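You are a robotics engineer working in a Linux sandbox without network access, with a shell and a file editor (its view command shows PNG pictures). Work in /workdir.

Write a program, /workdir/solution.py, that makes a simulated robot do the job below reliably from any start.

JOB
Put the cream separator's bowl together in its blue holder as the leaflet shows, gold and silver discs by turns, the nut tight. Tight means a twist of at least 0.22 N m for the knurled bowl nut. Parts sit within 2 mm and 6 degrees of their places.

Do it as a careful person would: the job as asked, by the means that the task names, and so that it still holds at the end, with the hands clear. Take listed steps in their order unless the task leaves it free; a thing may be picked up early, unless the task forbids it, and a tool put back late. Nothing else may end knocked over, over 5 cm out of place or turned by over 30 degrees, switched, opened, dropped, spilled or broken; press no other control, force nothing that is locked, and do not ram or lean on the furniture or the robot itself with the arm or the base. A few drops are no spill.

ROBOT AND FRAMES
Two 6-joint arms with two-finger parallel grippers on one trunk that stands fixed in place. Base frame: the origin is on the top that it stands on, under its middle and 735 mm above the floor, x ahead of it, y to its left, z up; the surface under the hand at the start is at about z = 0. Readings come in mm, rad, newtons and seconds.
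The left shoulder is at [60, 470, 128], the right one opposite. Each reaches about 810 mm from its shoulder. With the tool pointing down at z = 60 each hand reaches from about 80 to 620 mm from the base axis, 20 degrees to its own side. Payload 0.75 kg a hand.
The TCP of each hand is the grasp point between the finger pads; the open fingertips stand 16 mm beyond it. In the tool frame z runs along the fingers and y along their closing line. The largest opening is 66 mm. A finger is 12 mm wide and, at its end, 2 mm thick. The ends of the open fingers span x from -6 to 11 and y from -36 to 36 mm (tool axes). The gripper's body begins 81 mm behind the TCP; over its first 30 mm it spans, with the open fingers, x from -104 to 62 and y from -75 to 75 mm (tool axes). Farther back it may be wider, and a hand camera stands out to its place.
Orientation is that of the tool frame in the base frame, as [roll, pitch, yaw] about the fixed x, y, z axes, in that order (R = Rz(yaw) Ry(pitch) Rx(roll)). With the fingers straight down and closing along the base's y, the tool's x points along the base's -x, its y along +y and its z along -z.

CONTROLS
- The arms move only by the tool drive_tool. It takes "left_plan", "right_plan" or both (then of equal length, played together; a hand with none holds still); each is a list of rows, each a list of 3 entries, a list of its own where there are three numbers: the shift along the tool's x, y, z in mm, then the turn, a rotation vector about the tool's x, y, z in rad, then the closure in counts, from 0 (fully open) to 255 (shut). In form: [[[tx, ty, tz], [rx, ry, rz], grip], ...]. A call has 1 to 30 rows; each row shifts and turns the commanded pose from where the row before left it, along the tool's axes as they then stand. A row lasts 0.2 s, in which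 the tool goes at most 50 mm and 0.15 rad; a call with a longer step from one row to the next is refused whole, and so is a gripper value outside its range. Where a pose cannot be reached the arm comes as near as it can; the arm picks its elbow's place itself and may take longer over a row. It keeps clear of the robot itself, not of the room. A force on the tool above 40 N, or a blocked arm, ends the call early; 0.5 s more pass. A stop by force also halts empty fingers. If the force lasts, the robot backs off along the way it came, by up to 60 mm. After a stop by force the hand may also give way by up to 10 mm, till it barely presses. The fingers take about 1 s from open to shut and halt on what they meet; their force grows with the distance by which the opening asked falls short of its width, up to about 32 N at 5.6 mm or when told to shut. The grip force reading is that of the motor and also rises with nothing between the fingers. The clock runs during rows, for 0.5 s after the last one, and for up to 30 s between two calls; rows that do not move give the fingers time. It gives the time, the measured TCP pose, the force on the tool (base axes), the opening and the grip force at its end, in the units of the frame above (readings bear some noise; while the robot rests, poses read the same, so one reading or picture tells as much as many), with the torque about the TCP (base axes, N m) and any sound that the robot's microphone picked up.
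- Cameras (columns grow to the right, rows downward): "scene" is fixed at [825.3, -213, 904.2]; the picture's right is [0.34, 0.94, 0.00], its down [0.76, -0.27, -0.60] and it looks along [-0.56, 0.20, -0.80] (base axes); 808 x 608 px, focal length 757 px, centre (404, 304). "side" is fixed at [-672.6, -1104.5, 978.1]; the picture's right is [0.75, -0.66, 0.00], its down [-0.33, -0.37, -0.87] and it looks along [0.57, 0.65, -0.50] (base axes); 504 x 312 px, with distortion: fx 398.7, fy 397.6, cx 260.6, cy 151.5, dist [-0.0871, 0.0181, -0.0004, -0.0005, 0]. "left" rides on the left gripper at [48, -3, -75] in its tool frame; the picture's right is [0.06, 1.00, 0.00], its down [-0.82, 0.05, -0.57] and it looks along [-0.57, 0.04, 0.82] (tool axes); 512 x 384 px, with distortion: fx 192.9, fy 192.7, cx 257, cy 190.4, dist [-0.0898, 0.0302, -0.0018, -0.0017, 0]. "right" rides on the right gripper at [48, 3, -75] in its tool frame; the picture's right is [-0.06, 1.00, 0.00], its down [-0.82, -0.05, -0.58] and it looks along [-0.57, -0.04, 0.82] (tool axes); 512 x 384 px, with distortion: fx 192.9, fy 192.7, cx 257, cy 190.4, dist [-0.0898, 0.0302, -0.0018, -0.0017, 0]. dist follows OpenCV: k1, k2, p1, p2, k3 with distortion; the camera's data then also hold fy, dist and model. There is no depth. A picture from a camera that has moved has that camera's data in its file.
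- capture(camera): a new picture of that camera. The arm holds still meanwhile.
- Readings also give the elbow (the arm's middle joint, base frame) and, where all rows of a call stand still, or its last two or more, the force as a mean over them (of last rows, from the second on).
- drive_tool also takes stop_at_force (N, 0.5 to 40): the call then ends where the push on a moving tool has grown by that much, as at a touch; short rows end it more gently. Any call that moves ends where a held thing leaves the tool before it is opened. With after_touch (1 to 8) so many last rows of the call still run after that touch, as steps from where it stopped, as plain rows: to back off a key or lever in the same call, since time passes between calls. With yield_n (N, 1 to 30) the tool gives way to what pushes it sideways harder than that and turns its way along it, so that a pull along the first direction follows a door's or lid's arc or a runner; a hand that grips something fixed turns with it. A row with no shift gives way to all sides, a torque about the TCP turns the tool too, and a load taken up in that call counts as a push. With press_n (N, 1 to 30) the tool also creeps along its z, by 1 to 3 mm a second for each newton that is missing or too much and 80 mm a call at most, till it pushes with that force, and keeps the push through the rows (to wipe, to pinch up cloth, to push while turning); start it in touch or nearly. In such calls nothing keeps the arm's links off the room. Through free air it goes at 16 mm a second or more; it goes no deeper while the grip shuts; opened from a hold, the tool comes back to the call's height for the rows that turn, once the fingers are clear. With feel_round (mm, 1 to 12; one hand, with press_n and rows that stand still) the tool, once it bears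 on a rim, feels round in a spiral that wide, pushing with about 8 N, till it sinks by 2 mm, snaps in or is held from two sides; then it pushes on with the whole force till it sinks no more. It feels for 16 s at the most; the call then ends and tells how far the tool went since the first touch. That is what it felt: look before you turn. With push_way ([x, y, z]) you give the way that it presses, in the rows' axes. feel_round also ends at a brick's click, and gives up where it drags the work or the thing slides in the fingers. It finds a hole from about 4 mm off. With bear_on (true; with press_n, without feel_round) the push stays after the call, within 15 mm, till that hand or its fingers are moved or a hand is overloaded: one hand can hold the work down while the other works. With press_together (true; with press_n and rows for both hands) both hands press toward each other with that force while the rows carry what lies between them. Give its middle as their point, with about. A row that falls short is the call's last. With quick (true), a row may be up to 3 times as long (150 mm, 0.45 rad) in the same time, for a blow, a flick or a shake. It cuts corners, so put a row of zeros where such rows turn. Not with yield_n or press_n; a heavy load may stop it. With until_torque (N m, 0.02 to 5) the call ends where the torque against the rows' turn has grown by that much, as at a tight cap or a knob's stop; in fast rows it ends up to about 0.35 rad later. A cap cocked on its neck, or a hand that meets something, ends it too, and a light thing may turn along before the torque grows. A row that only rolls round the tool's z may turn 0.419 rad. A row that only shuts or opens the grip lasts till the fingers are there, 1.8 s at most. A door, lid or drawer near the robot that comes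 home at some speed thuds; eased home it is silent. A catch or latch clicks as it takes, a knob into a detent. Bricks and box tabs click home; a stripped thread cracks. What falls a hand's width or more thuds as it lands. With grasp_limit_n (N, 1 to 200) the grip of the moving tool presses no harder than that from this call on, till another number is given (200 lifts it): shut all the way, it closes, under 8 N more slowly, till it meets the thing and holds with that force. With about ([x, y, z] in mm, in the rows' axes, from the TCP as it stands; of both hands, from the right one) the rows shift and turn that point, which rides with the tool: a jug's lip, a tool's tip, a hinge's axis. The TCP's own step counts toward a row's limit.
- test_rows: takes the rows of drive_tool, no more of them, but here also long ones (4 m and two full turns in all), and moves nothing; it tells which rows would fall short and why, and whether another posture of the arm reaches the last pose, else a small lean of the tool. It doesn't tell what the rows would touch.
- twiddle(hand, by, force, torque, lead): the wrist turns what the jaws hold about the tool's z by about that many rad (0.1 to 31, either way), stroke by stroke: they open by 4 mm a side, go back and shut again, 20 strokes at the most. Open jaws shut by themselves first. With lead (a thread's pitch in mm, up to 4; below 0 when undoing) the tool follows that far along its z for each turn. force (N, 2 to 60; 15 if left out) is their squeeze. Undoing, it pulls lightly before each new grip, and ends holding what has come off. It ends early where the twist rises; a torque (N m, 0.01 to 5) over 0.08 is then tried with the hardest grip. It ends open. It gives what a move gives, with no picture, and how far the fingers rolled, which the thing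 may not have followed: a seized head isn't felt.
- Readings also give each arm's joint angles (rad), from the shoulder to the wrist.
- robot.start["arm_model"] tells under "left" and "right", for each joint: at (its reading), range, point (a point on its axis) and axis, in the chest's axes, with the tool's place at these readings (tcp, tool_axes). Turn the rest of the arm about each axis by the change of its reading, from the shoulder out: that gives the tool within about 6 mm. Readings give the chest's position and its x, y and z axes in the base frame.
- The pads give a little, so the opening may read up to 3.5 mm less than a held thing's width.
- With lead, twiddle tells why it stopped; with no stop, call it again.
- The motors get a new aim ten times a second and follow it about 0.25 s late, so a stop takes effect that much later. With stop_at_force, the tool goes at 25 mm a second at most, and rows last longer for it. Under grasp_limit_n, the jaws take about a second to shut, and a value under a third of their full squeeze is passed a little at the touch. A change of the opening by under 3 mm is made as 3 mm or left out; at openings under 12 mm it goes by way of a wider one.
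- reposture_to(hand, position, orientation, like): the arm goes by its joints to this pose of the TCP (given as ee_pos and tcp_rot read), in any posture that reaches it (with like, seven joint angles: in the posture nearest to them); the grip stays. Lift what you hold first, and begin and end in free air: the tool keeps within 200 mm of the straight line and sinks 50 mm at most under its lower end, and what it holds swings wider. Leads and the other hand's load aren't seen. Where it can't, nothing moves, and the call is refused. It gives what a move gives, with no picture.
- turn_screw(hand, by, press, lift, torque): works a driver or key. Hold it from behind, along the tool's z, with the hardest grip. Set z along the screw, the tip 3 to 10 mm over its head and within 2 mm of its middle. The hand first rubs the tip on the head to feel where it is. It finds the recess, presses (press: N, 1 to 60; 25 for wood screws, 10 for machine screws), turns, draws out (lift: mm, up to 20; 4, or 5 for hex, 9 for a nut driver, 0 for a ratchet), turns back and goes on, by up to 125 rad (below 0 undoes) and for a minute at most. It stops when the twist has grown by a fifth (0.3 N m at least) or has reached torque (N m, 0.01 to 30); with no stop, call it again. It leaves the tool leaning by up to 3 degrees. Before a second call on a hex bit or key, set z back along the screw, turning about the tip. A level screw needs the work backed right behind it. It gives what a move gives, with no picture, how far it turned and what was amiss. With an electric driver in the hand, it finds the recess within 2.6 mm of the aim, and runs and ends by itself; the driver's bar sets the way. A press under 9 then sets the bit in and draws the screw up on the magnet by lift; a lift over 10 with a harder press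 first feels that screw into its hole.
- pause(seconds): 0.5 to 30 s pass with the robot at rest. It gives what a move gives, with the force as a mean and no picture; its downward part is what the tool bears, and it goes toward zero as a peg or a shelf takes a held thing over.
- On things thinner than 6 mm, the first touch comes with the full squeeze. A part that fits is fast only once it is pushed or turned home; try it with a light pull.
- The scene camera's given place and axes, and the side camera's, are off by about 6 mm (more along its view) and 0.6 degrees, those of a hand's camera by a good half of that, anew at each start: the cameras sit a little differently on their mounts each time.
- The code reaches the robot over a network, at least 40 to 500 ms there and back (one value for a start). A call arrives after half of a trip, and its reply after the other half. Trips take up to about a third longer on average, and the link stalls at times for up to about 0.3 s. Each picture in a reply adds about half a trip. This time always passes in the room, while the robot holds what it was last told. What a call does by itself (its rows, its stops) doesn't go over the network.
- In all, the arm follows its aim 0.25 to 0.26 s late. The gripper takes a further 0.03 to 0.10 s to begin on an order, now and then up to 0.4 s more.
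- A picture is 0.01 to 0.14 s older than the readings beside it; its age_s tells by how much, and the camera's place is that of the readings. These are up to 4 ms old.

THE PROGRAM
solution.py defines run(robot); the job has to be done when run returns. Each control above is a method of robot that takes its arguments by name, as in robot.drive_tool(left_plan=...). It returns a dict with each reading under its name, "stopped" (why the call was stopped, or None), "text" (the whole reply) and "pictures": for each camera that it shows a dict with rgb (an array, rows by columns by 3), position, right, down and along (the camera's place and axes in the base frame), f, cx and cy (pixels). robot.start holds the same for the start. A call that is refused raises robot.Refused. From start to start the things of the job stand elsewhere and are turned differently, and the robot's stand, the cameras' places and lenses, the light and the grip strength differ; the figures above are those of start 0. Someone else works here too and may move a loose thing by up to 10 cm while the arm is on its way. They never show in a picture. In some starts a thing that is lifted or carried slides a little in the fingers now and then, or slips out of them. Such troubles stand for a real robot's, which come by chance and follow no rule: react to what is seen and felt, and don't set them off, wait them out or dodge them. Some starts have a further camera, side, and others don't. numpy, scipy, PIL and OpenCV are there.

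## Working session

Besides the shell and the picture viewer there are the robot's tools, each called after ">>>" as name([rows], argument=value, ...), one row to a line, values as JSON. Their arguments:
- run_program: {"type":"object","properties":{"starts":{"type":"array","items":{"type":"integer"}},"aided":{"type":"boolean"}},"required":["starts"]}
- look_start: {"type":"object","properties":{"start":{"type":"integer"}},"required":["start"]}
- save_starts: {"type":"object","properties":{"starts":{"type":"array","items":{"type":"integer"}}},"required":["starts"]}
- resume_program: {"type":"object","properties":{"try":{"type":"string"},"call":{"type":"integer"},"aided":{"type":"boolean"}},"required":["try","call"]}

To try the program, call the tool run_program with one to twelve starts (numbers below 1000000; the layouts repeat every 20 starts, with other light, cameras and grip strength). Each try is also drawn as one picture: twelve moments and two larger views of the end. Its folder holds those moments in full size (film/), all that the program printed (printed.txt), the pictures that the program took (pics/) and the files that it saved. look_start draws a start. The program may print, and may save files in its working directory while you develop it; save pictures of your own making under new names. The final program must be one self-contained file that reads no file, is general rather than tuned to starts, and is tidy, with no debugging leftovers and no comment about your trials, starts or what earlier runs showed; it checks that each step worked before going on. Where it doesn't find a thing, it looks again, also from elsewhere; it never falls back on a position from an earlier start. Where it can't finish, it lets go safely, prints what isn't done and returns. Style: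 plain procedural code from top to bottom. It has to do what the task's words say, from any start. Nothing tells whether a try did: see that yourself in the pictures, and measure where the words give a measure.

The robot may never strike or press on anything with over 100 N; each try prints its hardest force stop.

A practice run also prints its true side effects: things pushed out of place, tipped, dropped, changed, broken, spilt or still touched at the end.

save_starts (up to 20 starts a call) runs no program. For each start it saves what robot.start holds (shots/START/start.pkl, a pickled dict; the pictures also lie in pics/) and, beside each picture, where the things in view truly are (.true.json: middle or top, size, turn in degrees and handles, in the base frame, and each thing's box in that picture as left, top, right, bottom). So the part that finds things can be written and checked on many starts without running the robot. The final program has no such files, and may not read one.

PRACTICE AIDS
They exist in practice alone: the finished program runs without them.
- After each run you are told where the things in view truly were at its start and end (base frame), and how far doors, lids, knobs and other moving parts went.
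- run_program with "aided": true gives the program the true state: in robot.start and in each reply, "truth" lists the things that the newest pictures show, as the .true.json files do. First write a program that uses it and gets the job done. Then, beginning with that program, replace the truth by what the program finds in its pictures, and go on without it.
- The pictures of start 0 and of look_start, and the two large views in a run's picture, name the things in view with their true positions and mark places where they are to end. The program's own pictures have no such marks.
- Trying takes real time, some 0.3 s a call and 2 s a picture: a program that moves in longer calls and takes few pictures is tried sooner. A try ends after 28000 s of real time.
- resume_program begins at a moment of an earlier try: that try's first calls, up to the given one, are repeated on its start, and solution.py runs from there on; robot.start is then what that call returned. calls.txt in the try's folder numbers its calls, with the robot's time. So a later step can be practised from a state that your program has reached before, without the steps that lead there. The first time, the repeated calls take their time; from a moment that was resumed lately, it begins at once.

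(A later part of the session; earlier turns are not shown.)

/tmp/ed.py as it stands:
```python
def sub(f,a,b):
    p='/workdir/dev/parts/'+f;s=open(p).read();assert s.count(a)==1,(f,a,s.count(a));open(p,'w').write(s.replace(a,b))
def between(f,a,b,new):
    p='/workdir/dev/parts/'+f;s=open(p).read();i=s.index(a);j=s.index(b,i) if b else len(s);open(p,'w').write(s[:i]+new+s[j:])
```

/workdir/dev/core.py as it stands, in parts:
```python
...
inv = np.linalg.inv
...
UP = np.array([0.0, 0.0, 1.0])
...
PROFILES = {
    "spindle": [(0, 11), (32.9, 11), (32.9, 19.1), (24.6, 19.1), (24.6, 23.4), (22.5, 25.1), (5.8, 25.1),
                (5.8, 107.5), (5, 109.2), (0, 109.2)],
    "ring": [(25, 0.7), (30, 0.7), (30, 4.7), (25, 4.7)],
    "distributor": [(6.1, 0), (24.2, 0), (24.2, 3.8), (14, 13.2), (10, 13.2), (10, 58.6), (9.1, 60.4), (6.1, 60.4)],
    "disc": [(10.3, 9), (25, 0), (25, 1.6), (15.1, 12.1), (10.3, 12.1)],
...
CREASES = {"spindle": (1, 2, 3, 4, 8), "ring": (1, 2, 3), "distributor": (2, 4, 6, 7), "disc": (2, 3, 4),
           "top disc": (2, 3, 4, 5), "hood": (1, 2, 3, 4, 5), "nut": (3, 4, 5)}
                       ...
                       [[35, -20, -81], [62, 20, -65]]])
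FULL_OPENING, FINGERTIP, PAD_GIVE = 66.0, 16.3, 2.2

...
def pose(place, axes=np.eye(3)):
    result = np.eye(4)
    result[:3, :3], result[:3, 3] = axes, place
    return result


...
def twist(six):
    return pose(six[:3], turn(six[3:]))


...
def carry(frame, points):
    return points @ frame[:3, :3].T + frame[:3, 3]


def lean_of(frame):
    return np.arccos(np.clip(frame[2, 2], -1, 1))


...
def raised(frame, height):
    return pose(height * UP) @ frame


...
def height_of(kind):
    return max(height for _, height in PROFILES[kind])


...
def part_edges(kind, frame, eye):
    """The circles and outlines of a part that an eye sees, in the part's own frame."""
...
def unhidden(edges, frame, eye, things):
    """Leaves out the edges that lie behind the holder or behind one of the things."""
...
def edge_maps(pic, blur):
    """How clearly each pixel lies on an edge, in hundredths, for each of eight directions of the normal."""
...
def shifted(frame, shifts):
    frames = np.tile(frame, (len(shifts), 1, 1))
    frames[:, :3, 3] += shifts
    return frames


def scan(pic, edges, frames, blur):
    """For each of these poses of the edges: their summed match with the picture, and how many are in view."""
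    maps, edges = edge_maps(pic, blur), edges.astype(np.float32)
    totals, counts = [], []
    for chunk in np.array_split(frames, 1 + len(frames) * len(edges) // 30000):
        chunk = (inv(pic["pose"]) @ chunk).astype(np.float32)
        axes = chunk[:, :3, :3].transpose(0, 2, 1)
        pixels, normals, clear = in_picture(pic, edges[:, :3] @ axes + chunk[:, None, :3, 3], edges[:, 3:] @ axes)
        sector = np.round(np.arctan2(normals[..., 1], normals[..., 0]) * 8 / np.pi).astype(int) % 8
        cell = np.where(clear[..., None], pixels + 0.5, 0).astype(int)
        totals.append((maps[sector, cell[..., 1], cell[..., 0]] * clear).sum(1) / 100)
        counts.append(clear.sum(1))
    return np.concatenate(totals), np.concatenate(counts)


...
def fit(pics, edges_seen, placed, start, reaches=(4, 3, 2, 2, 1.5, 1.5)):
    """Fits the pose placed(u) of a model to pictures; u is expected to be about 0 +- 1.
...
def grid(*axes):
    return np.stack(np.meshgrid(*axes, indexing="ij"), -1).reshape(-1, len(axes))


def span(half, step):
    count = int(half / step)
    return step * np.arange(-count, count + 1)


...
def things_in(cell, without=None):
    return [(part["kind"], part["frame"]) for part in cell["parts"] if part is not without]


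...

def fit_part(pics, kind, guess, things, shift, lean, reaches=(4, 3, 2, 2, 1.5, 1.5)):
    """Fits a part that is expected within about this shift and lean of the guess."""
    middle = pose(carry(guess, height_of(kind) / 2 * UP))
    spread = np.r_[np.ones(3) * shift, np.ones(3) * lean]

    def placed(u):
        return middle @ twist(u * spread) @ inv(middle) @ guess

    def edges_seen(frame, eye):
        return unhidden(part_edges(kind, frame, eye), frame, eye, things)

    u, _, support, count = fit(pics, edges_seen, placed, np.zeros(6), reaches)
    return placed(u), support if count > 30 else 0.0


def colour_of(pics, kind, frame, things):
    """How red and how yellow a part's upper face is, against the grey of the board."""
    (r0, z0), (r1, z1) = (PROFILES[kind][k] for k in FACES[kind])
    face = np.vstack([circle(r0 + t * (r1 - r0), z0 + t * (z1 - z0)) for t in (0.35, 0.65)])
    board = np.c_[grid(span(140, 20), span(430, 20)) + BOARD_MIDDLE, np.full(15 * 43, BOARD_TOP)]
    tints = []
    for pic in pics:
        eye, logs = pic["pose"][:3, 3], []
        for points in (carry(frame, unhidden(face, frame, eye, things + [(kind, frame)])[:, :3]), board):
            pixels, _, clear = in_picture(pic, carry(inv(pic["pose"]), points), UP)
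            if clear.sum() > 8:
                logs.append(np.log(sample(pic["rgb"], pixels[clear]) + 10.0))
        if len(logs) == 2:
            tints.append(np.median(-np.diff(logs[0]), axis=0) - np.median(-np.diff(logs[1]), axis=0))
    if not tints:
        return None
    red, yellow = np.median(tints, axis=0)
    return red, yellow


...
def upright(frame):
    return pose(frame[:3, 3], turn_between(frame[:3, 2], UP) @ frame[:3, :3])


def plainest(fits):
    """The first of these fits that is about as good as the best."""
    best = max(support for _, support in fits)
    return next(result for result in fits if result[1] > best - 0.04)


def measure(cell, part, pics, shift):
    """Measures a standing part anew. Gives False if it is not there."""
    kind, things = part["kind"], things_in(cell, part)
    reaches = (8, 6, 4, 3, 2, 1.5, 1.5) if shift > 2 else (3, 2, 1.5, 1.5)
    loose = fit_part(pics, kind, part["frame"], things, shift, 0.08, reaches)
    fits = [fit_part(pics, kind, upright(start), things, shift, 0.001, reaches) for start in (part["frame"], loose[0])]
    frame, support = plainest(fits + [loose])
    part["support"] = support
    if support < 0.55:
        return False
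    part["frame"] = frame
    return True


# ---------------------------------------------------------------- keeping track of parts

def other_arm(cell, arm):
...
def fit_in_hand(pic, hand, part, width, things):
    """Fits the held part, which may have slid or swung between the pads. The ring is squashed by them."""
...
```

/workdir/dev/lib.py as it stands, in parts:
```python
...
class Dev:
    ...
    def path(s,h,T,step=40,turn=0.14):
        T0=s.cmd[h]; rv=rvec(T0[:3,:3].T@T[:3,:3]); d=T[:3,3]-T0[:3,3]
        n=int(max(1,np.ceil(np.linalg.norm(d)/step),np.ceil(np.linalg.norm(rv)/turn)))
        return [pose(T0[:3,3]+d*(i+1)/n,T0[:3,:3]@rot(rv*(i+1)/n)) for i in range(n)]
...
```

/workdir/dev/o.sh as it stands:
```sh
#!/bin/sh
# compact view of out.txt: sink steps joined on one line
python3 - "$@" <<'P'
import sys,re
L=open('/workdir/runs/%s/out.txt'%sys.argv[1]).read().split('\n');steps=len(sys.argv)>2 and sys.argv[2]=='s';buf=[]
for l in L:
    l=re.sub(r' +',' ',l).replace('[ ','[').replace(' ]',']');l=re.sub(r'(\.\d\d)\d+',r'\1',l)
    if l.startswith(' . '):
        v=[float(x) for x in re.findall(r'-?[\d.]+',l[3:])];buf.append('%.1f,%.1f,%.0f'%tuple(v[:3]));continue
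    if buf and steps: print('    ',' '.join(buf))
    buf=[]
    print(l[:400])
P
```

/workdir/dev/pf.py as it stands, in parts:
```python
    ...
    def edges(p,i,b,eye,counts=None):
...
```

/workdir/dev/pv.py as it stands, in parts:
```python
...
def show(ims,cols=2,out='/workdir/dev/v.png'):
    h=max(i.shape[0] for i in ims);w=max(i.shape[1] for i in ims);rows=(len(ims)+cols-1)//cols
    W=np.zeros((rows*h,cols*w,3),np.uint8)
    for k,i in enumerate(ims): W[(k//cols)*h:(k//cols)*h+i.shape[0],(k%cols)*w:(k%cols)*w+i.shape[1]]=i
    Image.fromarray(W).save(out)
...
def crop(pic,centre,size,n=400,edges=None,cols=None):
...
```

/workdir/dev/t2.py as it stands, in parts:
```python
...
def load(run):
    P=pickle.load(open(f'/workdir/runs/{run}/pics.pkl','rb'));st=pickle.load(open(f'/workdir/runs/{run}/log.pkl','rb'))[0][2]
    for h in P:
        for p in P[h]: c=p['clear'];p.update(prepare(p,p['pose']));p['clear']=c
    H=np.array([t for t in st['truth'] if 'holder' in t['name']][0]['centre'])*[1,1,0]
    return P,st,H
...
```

View /workdir/dev/v.png

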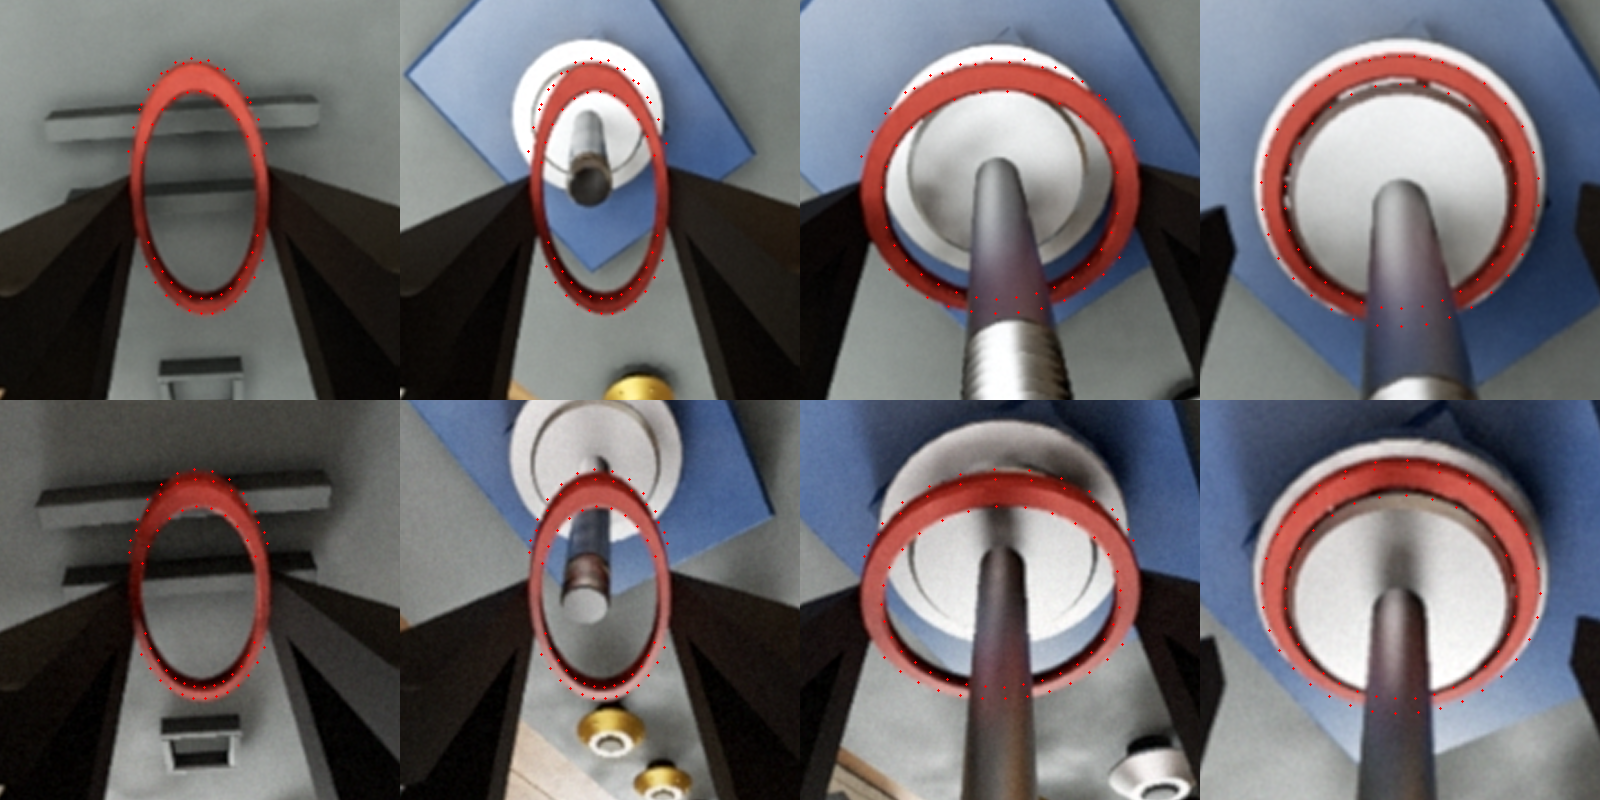

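```bash
cd /workdir; cat > /tmp/r4.py <<'P'
import sys; sys.path.insert(0,'/workdir/dev')
from pv import *
import core
def red_only(pic):
    r,g,b=np.moveaxis(pic['rgb'].astype(np.float32),2,0)
    red=np.clip((r-np.maximum(g,b)*1.0)/(r+25)*3-0.15,0,1)
    t=cv2.GaussianBlur(red*60,(0,0),0.7)
    return dict(pic,tones=np.dstack([t,0*t,0*t]),maps={})
mode=sys.argv[1];core.PAD_GIVE=float(sys.argv[2])
for s in '101 102 103 104 107 108 110 111 112 119'.split():
    D=pickle.load(open(f'/tmp/ring_{s}.pkl','rb'));print(s,end=' ');part=dict(kind='ring');part['in hand']=D[2]['held']
    for d in D[2:6]:
        T=d['T'];pic=d['pic'];hand=pic['pose']@inv(d['lens'])
        f,sup=fit_in_hand(pic,hand,part,d['width'],d['things'])
        if mode=='upd':part['in hand']=inv(hand)@f
        print((np.array(T['centre'])-d['H']-carry(f,2.7*UP)).round().astype(int),'t%d/%.0f %.2f'%(T['tilt'],np.degrees(lean_of(f)),sup),end=' | ')
    print()
P
python3 /tmp/r4.py upd 0.6
```

```text
101 [ 0 -1  0] t1/1 0.83 | [-1  0  1] t4/3 0.70 | [ 0 -1  1] t4/3 0.70 | [0 0 0] t2/2 0.77 | 
102 [0 0 0] t0/0 0.77 | [0 0 0] t7/7 0.81 | [0 0 1] t6/5 0.80 | [0 0 0] t5/4 0.84 | 
103 [0 1 0] t0/0 0.76 | [0 0 1] t4/3 0.82 | [0 0 1] t5/3 0.78 | [0 0 0] t3/2 0.81 | 
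104 [ 0 -1  0] t1/1 0.82 | [0 0 1] t5/4 0.66 | [0 0 1] t4/4 0.68 | [0 0 1] t2/2 0.75 | 
107 [-1  0  1] t0/3 0.80 | [ 0 -1  2] t6/3 0.83 | [0 0 2] t7/4 0.79 | [0 0 1] t7/6 0.83 | 
108 [0 0 0] t1/0 0.71 | [0 0 1] t4/4 0.67 | [0 0 1] t5/5 0.65 | [ 0 -1  0] t5/5 0.65 | 
110 [-1  0  0] t0/0 0.79 | [ 0  0 -1] t5/7 0.84 | [ 0  0 -1] t5/7 0.78 | [0 0 0] t4/3 0.57 | 
111 [-1 -1  2] t1/4 0.82 | [-1 -1  2] t6/3 0.85 | [-1 -1  2] t6/3 0.84 | [0 0 2] t4/2 0.73 | 
112 [ 0  0 -1] t0/0 0.77 | [-1  0  0] t5/5 0.67 | [-1  0  0] t5/5 0.67 | [-1  0  0] t3/3 0.53 | 
119 [ 0 -1  0] t0/1 0.78 | [ 0  0 -1] t3/3 0.73 | [ 0 -1  0] t2/3 0.70 | [ 0 -1  0] t1/1 0.65 | 
```

```bash
cd /workdir; cat > /tmp/r5.py <<'P'
import sys; sys.path.insert(0,'/workdir/dev')
from pv import *
import core
core.note=lambda *a:None
def red_only(pic):
    r,g,b=np.moveaxis(cv2.GaussianBlur(pic['rgb'].astype(np.float32),(0,0),0.5),2,0)
    share=np.clip(((r-np.maximum(g,b))/(r+20)-0.05)/0.35,0,1)[...,None]
    return dict(pic,tones=share*pic['tones']*.5+(1-share)*np.float32([60,150,150]),maps={})
def red_only2(pic):
    r,g,b=np.moveaxis(pic['rgb'].astype(np.float32),2,0)
    t=cv2.GaussianBlur(np.maximum(r-np.maximum(g,b)-0.1*r,0),(0,0),0.7)
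    return dict(pic,tones=np.dstack([t,0*t,0*t]),maps={})
ims=[]
for s in '101 102 103 104 107 108 110 111 112 119'.split():
    D=pickle.load(open(f'/tmp/ring_{s}.pkl','rb'));d=D[6];T=d['T']
    for pics in [[d['pic']]]+([[e['pic'] for e in D[7:11]]] if len(D)>10 else []):
        print(s,len(pics),'true',(np.array(T['centre'])-d['H']-[0,0,49.7]).round(),T['tilt'],end=' | ')
        for fn in (lambda p:p,red_only,red_only2):
            part=dict(kind='ring',frame=raised(d['axis'],19));cell=dict(parts=[part,dict(kind='spindle',frame=d['axis'])])
            measure(cell,part,[fn(p) for p in pics],3.0)
            print((carry(part['frame'],2.7*UP)-[0,0,49.7]).round(1),'t%.0f s%.2f'%(np.degrees(lean_of(part['frame'])),part['support']),end=' | ')
        print()
    if s in('101','103','110','119'):
        for fn in (red_only,red_only2):
            p=fn(d['pic']);ims.append(crop(dict(p,rgb=np.clip(p['tones'],0,255).astype(np.uint8)),[0,0,50],45,300))
        ims.append(crop(d['pic'],[0,0,50],45,300))
show(ims,6)
P
python3 /tmp/r5.py
```

```text
101 1 true [-3. -4.  3.] 7 | [-0.8 -0.4  1.9] t0 s0.60 | [-0.1  0.2  0. ] t0 s0.49 | [-0.1  0.2  0. ] t0 s0.50 | 
102 1 true [-1. -1.  0.] 0 | [-0.6 -0.6  2.9] t3 s0.85 | [-0.6 -0.6 -0.7] t0 s0.87 | [-0.6 -0.6 -1.3] t0 s0.80 | 
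102 4 true [-1. -1.  0.] 0 | [-0.4 -0.2 -0.1] t1 s0.82 | [-0.3 -0.3 -0.7] t2 s0.86 | [-0.3 -0.6 -1.7] t0 s0.92 | 
103 1 true [-1. -2.  2.] 4 | [-1.2 -1.9  1.6] t5 s0.86 | [-1.1 -2.   1.8] t4 s0.87 | [-1.  -1.9  1.2] t4 s0.92 | 
103 4 true [-1. -2.  2.] 4 | [-1.1 -1.9  2.7] t3 s0.86 | [-1.3 -2.   1.3] t0 s0.79 | [-1.  -2.   0.6] t4 s0.87 | 
104 1 true [-1. -3.  2.] 6 | [-1.4 -3.1  4.3] t0 s0.73 | [-1.6 -3.1  2.5] t5 s0.78 | [-1.2 -2.9  1.5] t6 s0.95 | 
104 4 true [-1. -3.  2.] 6 | [-0.8 -2.4  1. ] t0 s0.65 | [-1.6 -3.3  2.8] t3 s0.83 | [-1.1 -2.8  1.2] t6 s0.87 | 
107 1 true [ 0. -1.  0.] 0 | [-0.4 -0.3  2. ] t3 s0.79 | [-0.3 -0.4 -0.9] t0 s0.77 | [-0.2 -0.5 -1.5] t0 s0.79 | 
107 4 true [ 0. -1.  0.] 0 | [-0.1  0.3 -0.5] t0 s0.70 | [ 0.1 -0.1 -0.9] t2 s0.84 | [ 0.  -0.3 -1.7] t0 s0.88 | 
108 1 true [-1.  0.  0.] 0 | [-0.6 -0.  -1.3] t2 s0.85 | [-0.8 -0.2 -0.2] t0 s0.79 | [-0.5 -0.2 -1. ] t0 s0.96 | 
110 1 true [ 0. -1.  0.] 0 | [-0.3 -1.   2.1] t0 s0.75 | [ 0.5  0.2 -2.2] t0 s0.78 | [-0.2 -1.  -1.2] t0 s0.94 | 
110 4 true [ 0. -1.  0.] 0 | [-0.  -0.6 -3.7] t0 s0.81 | [-0.2 -0.6 -0.5] t3 s0.84 | [-0.1 -0.6 -1.9] t0 s0.70 | 
111 1 true [-1. -1.  0.] 0 | [-0.4 -0.1  1.2] t0 s0.81 | [-0.7 -0.2 -0.3] t0 s0.87 | [-0.6 -0.3 -1.5] t1 s0.91 | 
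112 1 true [-2. -4.  3.] 6 | [ 0.2 -0.2  0.3] t0 s0.59 | [ 0.  -0.2  0. ] t0 s0.49 | [ 0.  -0.2  0. ] t0 s0.47 | 
119 1 true [-1.  0.  0.] 0 | [-0.1  0.3 -0.7] t2 s0.70 | [ 0.3  1.  -1.6] t0 s0.80 | [-0.1  0.3 -1.4] t0 s0.79 | 
```

View /workdir/dev/v.png

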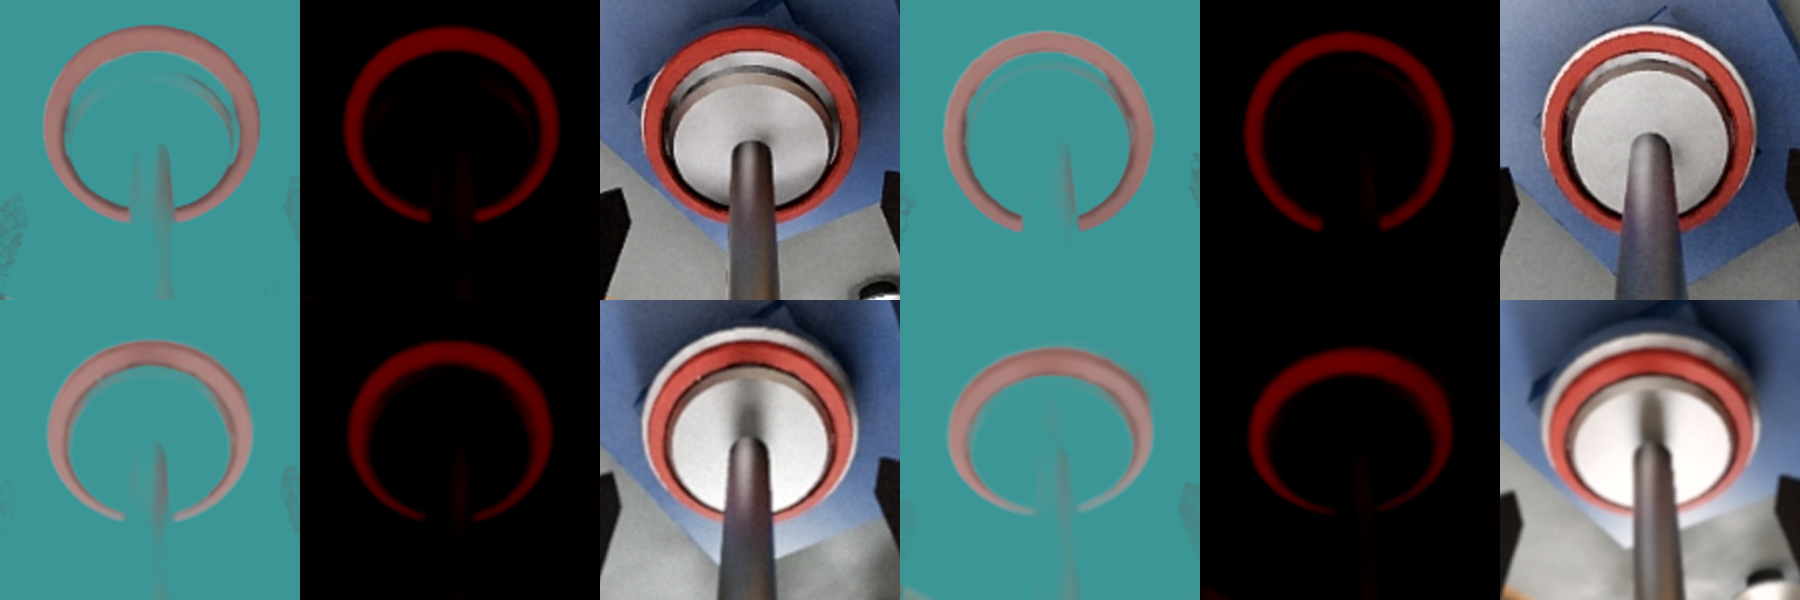

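```bash
cd /workdir; python3 - <<'P'
import sys;sys.path.insert(0,'/tmp')
from ed import *
between('e_find.py','def fit_part(','def colour_of(','''def seen_for(kind, pic):
    """The picture as it serves for this kind of part: for the ring, only how red it is."""
    if kind == "ring" and "red" not in pic:
        red, green, blue = np.moveaxis(pic["rgb"].astype(np.float32), 2, 0)
        redness = cv2.GaussianBlur(np.maximum(0.9 * red - np.maximum(green, blue), 0), (0, 0), 0.7)
        pic["red"] = {"tones": np.dstack([redness, 0 * red, 0 * red]), "maps": {}}
    return dict(pic, **pic["red"]) if kind == "ring" else pic


def best_match(pics, kind, near, frames, things=()):
    """The one of these poses at which the part matches the pictures best, and its score. All are near one pose."""
    totals, counts = 0, 20
    for pic in pics:
        eye = pic["pose"][:3, 3]
        total, count = scan(seen_for(kind, pic), unhidden(part_edges(kind, near, eye), near, eye, things), frames, 1.2)
        totals, counts = totals + total, counts + count
    scores = totals / np.maximum(counts, 0.8 * counts.max())
    return frames[scores.argmax()], scores.max()


def fit_part(pics, kind, guess, things, shift, lean, reaches=(4, 3, 2, 2, 1.5, 1.5)):
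    """Fits a part that is expected within about this shift and lean of the guess."""
    middle = pose(carry(guess, height_of(kind) / 2 * UP))
    spread = np.r_[np.ones(3) * shift, np.ones(3) * lean]

    def placed(u):
        return middle @ twist(u * spread) @ inv(middle) @ guess

    def edges_seen(frame, eye):
        return unhidden(part_edges(kind, frame, eye), frame, eye, things)

    u, _, support, count = fit([seen_for(kind, pic) for pic in pics], edges_seen, placed, np.zeros(6), reaches)
    return placed(u), support if count > 30 else 0.0


''')
between('e_find.py','def measure(',None,'''def measure(cell, part, pics, shift):
    """Measures a standing part anew. Gives False if it is not there."""
    kind, things, guess = part["kind"], things_in(cell, part), part["frame"]
    reaches = (8, 6, 4, 3, 2, 1.5, 1.5) if shift > 2 else (3, 2, 1.5, 1.5)
    shifts = grid(span(2.5 * shift, 1.2), span(2.5 * shift, 1.2), [0.0])
    moved, _ = best_match(pics, kind, guess, shifted(guess, shifts), things)
    loose = plainest([fit_part(pics, kind, guess, things, shift, 0.08, reaches),
                      fit_part(pics, kind, moved, things, shift, 0.08)])
    fits = [fit_part(pics, kind, upright(start), things, shift, 0.001, reaches) for start in (guess, loose[0])]
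    frame, support = plainest(fits + [loose])
    part["support"] = support
    if support < 0.55:
        return False
    part["frame"] = frame
    return True
''')
sub('b_vision.py','''    maps, edges = edge_maps(pic, blur), edges.astype(np.float32)
''','''    maps, edges = edge_maps(pic, blur), edges.astype(np.float32)
''')
sub('a_head.py','''FULL_OPENING, FINGERTIP, PAD_GIVE = 66.0, 16.3, 2.2''','''FULL_OPENING, FINGERTIP, PAD_GIVE = 66.0, 16.3, 0.6''')
P
sh dev/build.sh; grep -n PAD_GIVE dev/parts/*.py
cat > /tmp/r6.py <<'P'
import sys; sys.path.insert(0,'/workdir/dev')
from pv import *
import core
core.note=lambda *a:None
core.PROFILES['ring']=eval(sys.argv[1]);core.CREASES['ring']=eval(sys.argv[2]);core.PAD_GIVE=float(sys.argv[3])
def rep(d,f,sup): 
    T=d['T'];e=carry(f,2.5*UP)+d['H']-T['centre'];E.append(e);print('%.0f,%.0f,%.1f t%d/%.0f %.2f'%(*e,T['tilt'],np.degrees(lean_of(f)),sup),end=' | ')
A=[]
for s in '101 102 103 104 107 108 110 111 112 119'.split():
    D=pickle.load(open(f'/tmp/ring_{s}.pkl','rb'));print(s,end=' ');E=[]
    part=dict(kind='ring',frame=pose([80,-275,19]));cell=dict(parts=[part]);measure(cell,part,[D[0]['pic'],D[1]['pic']],1.5);rep(D[1],part['frame'],part['support'])
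    part['in hand']=D[2]['held']
    for k,d in enumerate(D[2:6]):
        pic=d['pic'];hand=pic['pose']@inv(d['lens'])
        f,sup=fit_in_hand(pic,hand,part,d['width'],d['things']);part['in hand']=inv(hand)@f
        if k>1: rep(d,f,sup)
    d=D[6];part=dict(kind='ring',frame=raised(d['axis'],19));cell=dict(parts=[part,dict(kind='spindle',frame=d['axis'])]);measure(cell,part,[d['pic']],3.0);rep(d,part['frame'],part['support'])
    print();A.append(E)
print(np.mean(A,0).round(1).tolist())
P
python3 /tmp/r6.py "[(25,.7),(30,.7),(30,4.7),(25,4.7)]" "(1,2,3)" 0.6 & python3 /tmp/r6.py "[(25,.7),(30,.7),(29.8,4.4),(24.8,4.4)]" "(2,3)" 0.6 > /tmp/b.txt; wait; cat /tmp/b.txt
```

```text
dev/parts/a_head.py:79:FULL_OPENING, FINGERTIP, PAD_GIVE = 66.0, 16.3, 0.6
dev/parts/f_grip.py:109:    squash = np.diag([1, (width + PAD_GIVE) / (2 * radius_of(kind)) if kind == "ring" else 1, 1, 1])
101 0,-0,-0.8 t0/0 0.81 | 1,1,-1.9 t4/2 0.57 | 1,1,-1.2 t2/1 0.53 | 3,4,-3.5 t7/0 0.51 | 
102 0,-0,-1.2 t0/0 0.89 | 0,0,-1.8 t6/4 0.76 | 0,0,-2.0 t5/3 0.83 | 0,0,-1.8 t0/0 0.80 | 
103 0,-0,-1.0 t0/0 0.84 | 1,0,-2.1 t5/2 0.73 | 0,-0,-1.2 t3/2 0.80 | 0,0,-1.3 t4/4 0.92 | 
104 -0,-0,-0.7 t0/0 0.67 | 1,1,-2.9 t4/3 0.59 | 1,1,-2.9 t2/2 0.53 | -0,0,-1.0 t6/6 0.95 | 
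107 0,-0,-1.1 t0/0 0.86 | 0,-0,-2.8 t7/3 0.76 | 1,0,-2.2 t7/5 0.68 | -0,1,-2.0 t0/0 0.79 | 
108 0,-0,-0.7 t0/0 0.70 | 1,1,-3.2 t5/4 0.60 | 0,1,-1.5 t5/4 0.62 | 0,-0,-1.5 t0/0 0.96 | 
110 -0,0,-0.8 t0/0 0.75 | 0,-0,-2.4 t5/8 0.58 | 0,1,-2.3 t4/3 0.58 | -0,0,-1.7 t0/0 0.94 | 
111 0,0,-0.9 t0/0 0.83 | 1,1,-2.3 t6/3 0.79 | 0,-0,-1.7 t4/2 0.68 | 0,1,-2.0 t0/1 0.91 | 
112 -0,-0,-0.7 t0/0 0.67 | 1,1,-3.2 t5/4 0.53 | 1,1,-3.1 t3/3 0.49 | 0,0,-2.3 t6/7 0.90 | 
119 0,1,-0.6 t0/0 0.63 | 1,2,-2.5 t2/7 0.54 | 0,2,-2.6 t1/3 0.50 | 1,0,-1.9 t0/0 0.79 | 
[[0.0, -0.0, -0.9], [0.7, 0.7, -2.5], [0.4, 0.6, -2.0], [0.5, 0.7, -1.9]]
101 -0,-1,0.3 t0/0 0.88 | -0,-0,-0.0 t4/3 0.68 | -0,-1,0.7 t2/2 0.73 | -1,-1,-2.2 t7/0 0.64 | 
102 0,-1,-0.1 t0/0 0.92 | -0,0,-1.0 t6/4 0.83 | 0,0,-0.7 t5/4 0.94 | 0,0,-0.8 t0/1 0.81 | 
103 -0,-1,0.1 t0/0 0.86 | 0,-0,0.3 t5/4 0.76 | -0,-1,0.3 t3/3 0.85 | -0,-0,0.8 t4/0 0.88 | 
104 -0,-1,0.5 t0/0 0.69 | 1,-0,-2.1 t4/2 0.72 | 0,-0,-2.0 t2/2 0.67 | -1,-0,0.1 t6/6 0.96 | 
107 0,-0,0.0 t0/0 0.88 | 0,-0,-1.2 t7/4 0.79 | 0,0,-1.0 t7/6 0.80 | -0,0,-1.0 t0/0 0.79 | 
108 0,-1,0.5 t0/0 0.73 | 0,1,-1.8 t5/2 0.67 | -0,0,-0.6 t5/3 0.76 | 0,-0,-0.4 t0/0 0.93 | 
110 -0,-1,0.4 t0/0 0.80 | -0,-1,-1.3 t5/7 0.70 | -0,0,-1.1 t4/3 0.70 | -0,-0,-0.7 t0/0 0.98 | 
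111 0,-0,0.2 t0/0 0.83 | 1,0,-0.8 t6/3 0.81 | -0,-0,-0.5 t4/3 0.82 | 0,1,-0.7 t0/0 0.86 | 
112 -0,-1,0.5 t0/0 0.61 | 1,0,-2.4 t5/3 0.63 | 1,-0,-2.3 t3/2 0.61 | -0,-0,-1.2 t6/7 0.93 | 
119 0,-0,0.4 t0/0 0.59 | 0,1,-3.1 t2/1 0.58 | 0,1,-2.6 t1/3 0.47 | 1,-0,-1.0 t0/0 0.77 | 
[[-0.0, -0.6, 0.3], [0.2, 0.0, -1.3], [0.0, -0.1, -1.0], [-0.1, -0.1, -0.7]]
```

```bash
cd /workdir; sh dev/o.sh 027_start104 | sed -n '/== 13 nut/,/twists/p' | grep -v -e TRUE | cut -c1-130 | head -40; python3 - <<'P'
import pickle,numpy as np
L=pickle.load(open('/workdir/runs/027_start104/log.pkl','rb'))
n0=pickle.load(open(f'/workdir/runs/027_start104/cell13.pkl','rb'))[1]
for i in range(n0+8,n0+24):
    m,k,r=L[i];T=[t for t in r.get('truth',[]) if 'nut' in t['name']]
    print(i,m[:3],len(k.get('right_plan',[])),r.get('time_s'),r.get('right_ee_pos'),r.get('right_width'),r.get('stopped'),m=='capture' and T and (T[0]['centre'],T[0]['tilt']))
P
cat > /tmp/hold.py <<'P'
import sys,glob,re
import numpy as np
for f in sorted(glob.glob('/workdir/runs/%s*/out.txt'%sys.argv[1])):
    o=[]
    for l in open(f):
        if l.startswith('hold') and 'ring' not in l:
            v=[float(x) for x in re.findall(r'-?\d+\.\d*',l)];
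            if np.linalg.norm(v[1:4])>2.0 or np.linalg.norm(v[4:7])>0.06 or v[0]<0.6: o.append(l.split(' 0.')[0][5:]+' s%.2f d%.1f,%.1f,%.1f r%.2f'%(v[0],*v[1:4],np.linalg.norm(v[4:7])))
    print(f.split('/')[-2][-3:],' | '.join(o))
P
python3 /tmp/hold.py 027
```

```text
===== 13 nut # 631
pick nut right 0.58 0.0 [-50.43 -310.14 9.1] 0.0
 at [0.38 -0.32 0.69]
 shake [-1.8 -0.9 0.] [2.23 6.59 6.95] 32.8
#645 STOPPED stopped in row 23 (right hand): the held thing left the tool; the commanded pose is now the measured one
Trying again: the nut is not in the hand.
 shake [0.8 -0.1 0.1] [0. 0. 0.] 66.0
pick nut left -2.55 0.0 [-114.53 -16.16 9.24] 0.0
 at [0.37 -0.01 0.84]
 shake [-0.8 -0. -2.6] [-5.49 -11.72 21.21] 33.1
hold nut 0.78 [-0.45 -0.07 1.26 -0.02 -0.01 -0.] 32.9
 down 118 [0.3 3.98 -0.66] 0.01
 down 110 [-0.05 0.14 0.6] 0.01
 down 103.5 [-0.38 0.46 -4.95] 0.02
 shake [-2. 3.29 0.79] [-5.2 11.07 15.91] 66.0
sits True nut [-0.01 -0.24 0.39] 0.0 0.82
===== 14 tighten # 692
nut [-0.21 0.02 8.19] [0.15 0.07 1.28] 0.00
 shake [0.1 -0.7 0.] [-4.2 -13.25 12.93] 32.5
 shake [0.6 -0.2 0.5] [-2.57 -1.64 -0.2] 52.3
nut [-0. -0.12 7.04] [-0.27 -1.05 -0.04] 0.01
 shake [-1.33 -1.86 0.17] [-0.13 -1. 2.56] 32.2
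 shake [0.8 -0.7 2.9] [-3.1 -2.19 4.74] 52.3
nut [-0.28 0. 5.39] [0.06 0.41 -2.47] 0.01
 shake [-1.42 -1.29 0.77] [-1.46 -0.63 7.] 32.4
 shake [0.2 -0.1 0.7] [-3.19 -1.77 7.] 52.3
nut [-0. -0.36 4.33] [0.37 0.38 -4.24] 0.01
 shake [-1.23 -2.75 0.78] [-1.15 -0.08 3.66] 32.2
 shake [-0.2 0.5 0.1] [-4.01 -0.8 5.16] 52.3
nut [-0.03 -0.32 2.86] [2.14 2.23 1.58] 0.01
nut [-0.01 -0.54 3.23] [0.14 0.94 0.48] 0.01
 shake [-0.9 0.3 -0.3] [2.78 -19.14 24.29] 32.6
 shake [-0.1 0.3 1.3] [-0.43 -4.9 4.68] 52.3
nut [-0.16 -0.43 1.39] [-1.53 1.63 -2.16] 0.00
nut [-0.34 -0.2 1.27] [-0.34 0.06 0.93] 0.00
 shake [-0.5 -0.4 0.2] [-5.29 -18.87 22.09] 32.5
#745 STOPPED stopped in row 28 (left hand): the torque grew by the amount asked; the commanded pose is now the measured one
 shake [-1. 0.7 -0.] [0. 0. 0.] 52.3
nut [0.27 -0.78 0.13] [-0.08 -0.28 1.45] 0.00
 shake [1.1 -0.1 0.1] [0.3 1.42 -2.61] 32.2
639 dri 4 985.3 [285.6, -297.9, 34.4] 66.0 None False
640 dri 3 986.6 [286.0, -297.6, 30.9] 66.0 None False
641 dri 3 987.9 [285.3, -297.1, 27.8] 66.0 None False
642 dri 6 990.9 [283.5, -298.0, 27.8] 32.8 None False
643 dri 10 993.6 [282.9, -298.4, 52.7] 32.8 None False
644 cap 0 None None None None ([284.0, -295.0, 42.0], 0)
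645 dri 23 1000.2 [222.8, -6.7, 52.1] 0.0 stopped in row 23 (right hand): the held thing left the tool; the commanded pose is now the measured one False
646 pau 0 1002.4 [222.8, -6.7, 52.0] 0.0 None False
647 dri 6 1005.1 [223.6, -6.8, 52.1] 66.0 None False
648 dri 10 1007.8 [193.0, -90.5, 198.5] 66.0 None False
649 cap 0 None None None None ([220.0, -1.0, 18.0], 0)
650 dri 10 1010.8 [234.4, -31.1, 197.6] 66.0 None False
651 cap 0 None None None None ([220.0, -1.0, 18.0], 0)
652 dri 10 1013.8 [231.4, 23.6, 198.0] 66.0 None False
653 cap 0 None None None None ([220.0, -1.0, 18.0], 0)
654 dri 10 1016.8 [196.4, -16.6, 196.2] 66.0 None False
101 gold disc s0.85 d-1.4,0.1,0.5 r0.10
102 gold disc s0.83 d-3.5,-0.6,2.5 r0.25 | silver disc s0.96 d-3.6,-0.5,1.9 r0.26 | silver disc s0.92 d-1.2,0.1,1.0 r0.08 | gold disc s0.90 d-1.6,-0.2,1.2 r0.08
103 
104 gold disc s0.91 d-1.1,0.1,0.5 r0.10 | silver disc s0.78 d-0.5,-0.0,1.6 r0.08 | gold disc s0.90 d-1.2,0.2,0.6 r0.11
107 spindle s0.89 d-0.7,-0.0,20.4 r0.01 | gold disc s0.71 d-10.2,0.8,7.9 r0.60 | silver disc s0.92 d-1.9,0.5,1.6 r0.10 | silver disc s0.87 d2.0,0.3,0.1 r0.05
108 gold disc s0.94 d-0.8,0.2,0.6 r0.14 | gold disc s0.93 d-1.0,0.2,0.2 r0.13 | silver disc s0.87 d-1.8,-0.2,0.6 r0.16
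110 
111 silver disc s0.93 d-2.0,0.0,1.3 r0.13 | gold disc s0.80 d-4.3,0.4,2.1 r0.25 | silver disc s0.91 d-2.2,0.0,1.0 r0.00 | silver disc s0.66 d-3.5,0.0,2.0 r0.21
112 
119 
```

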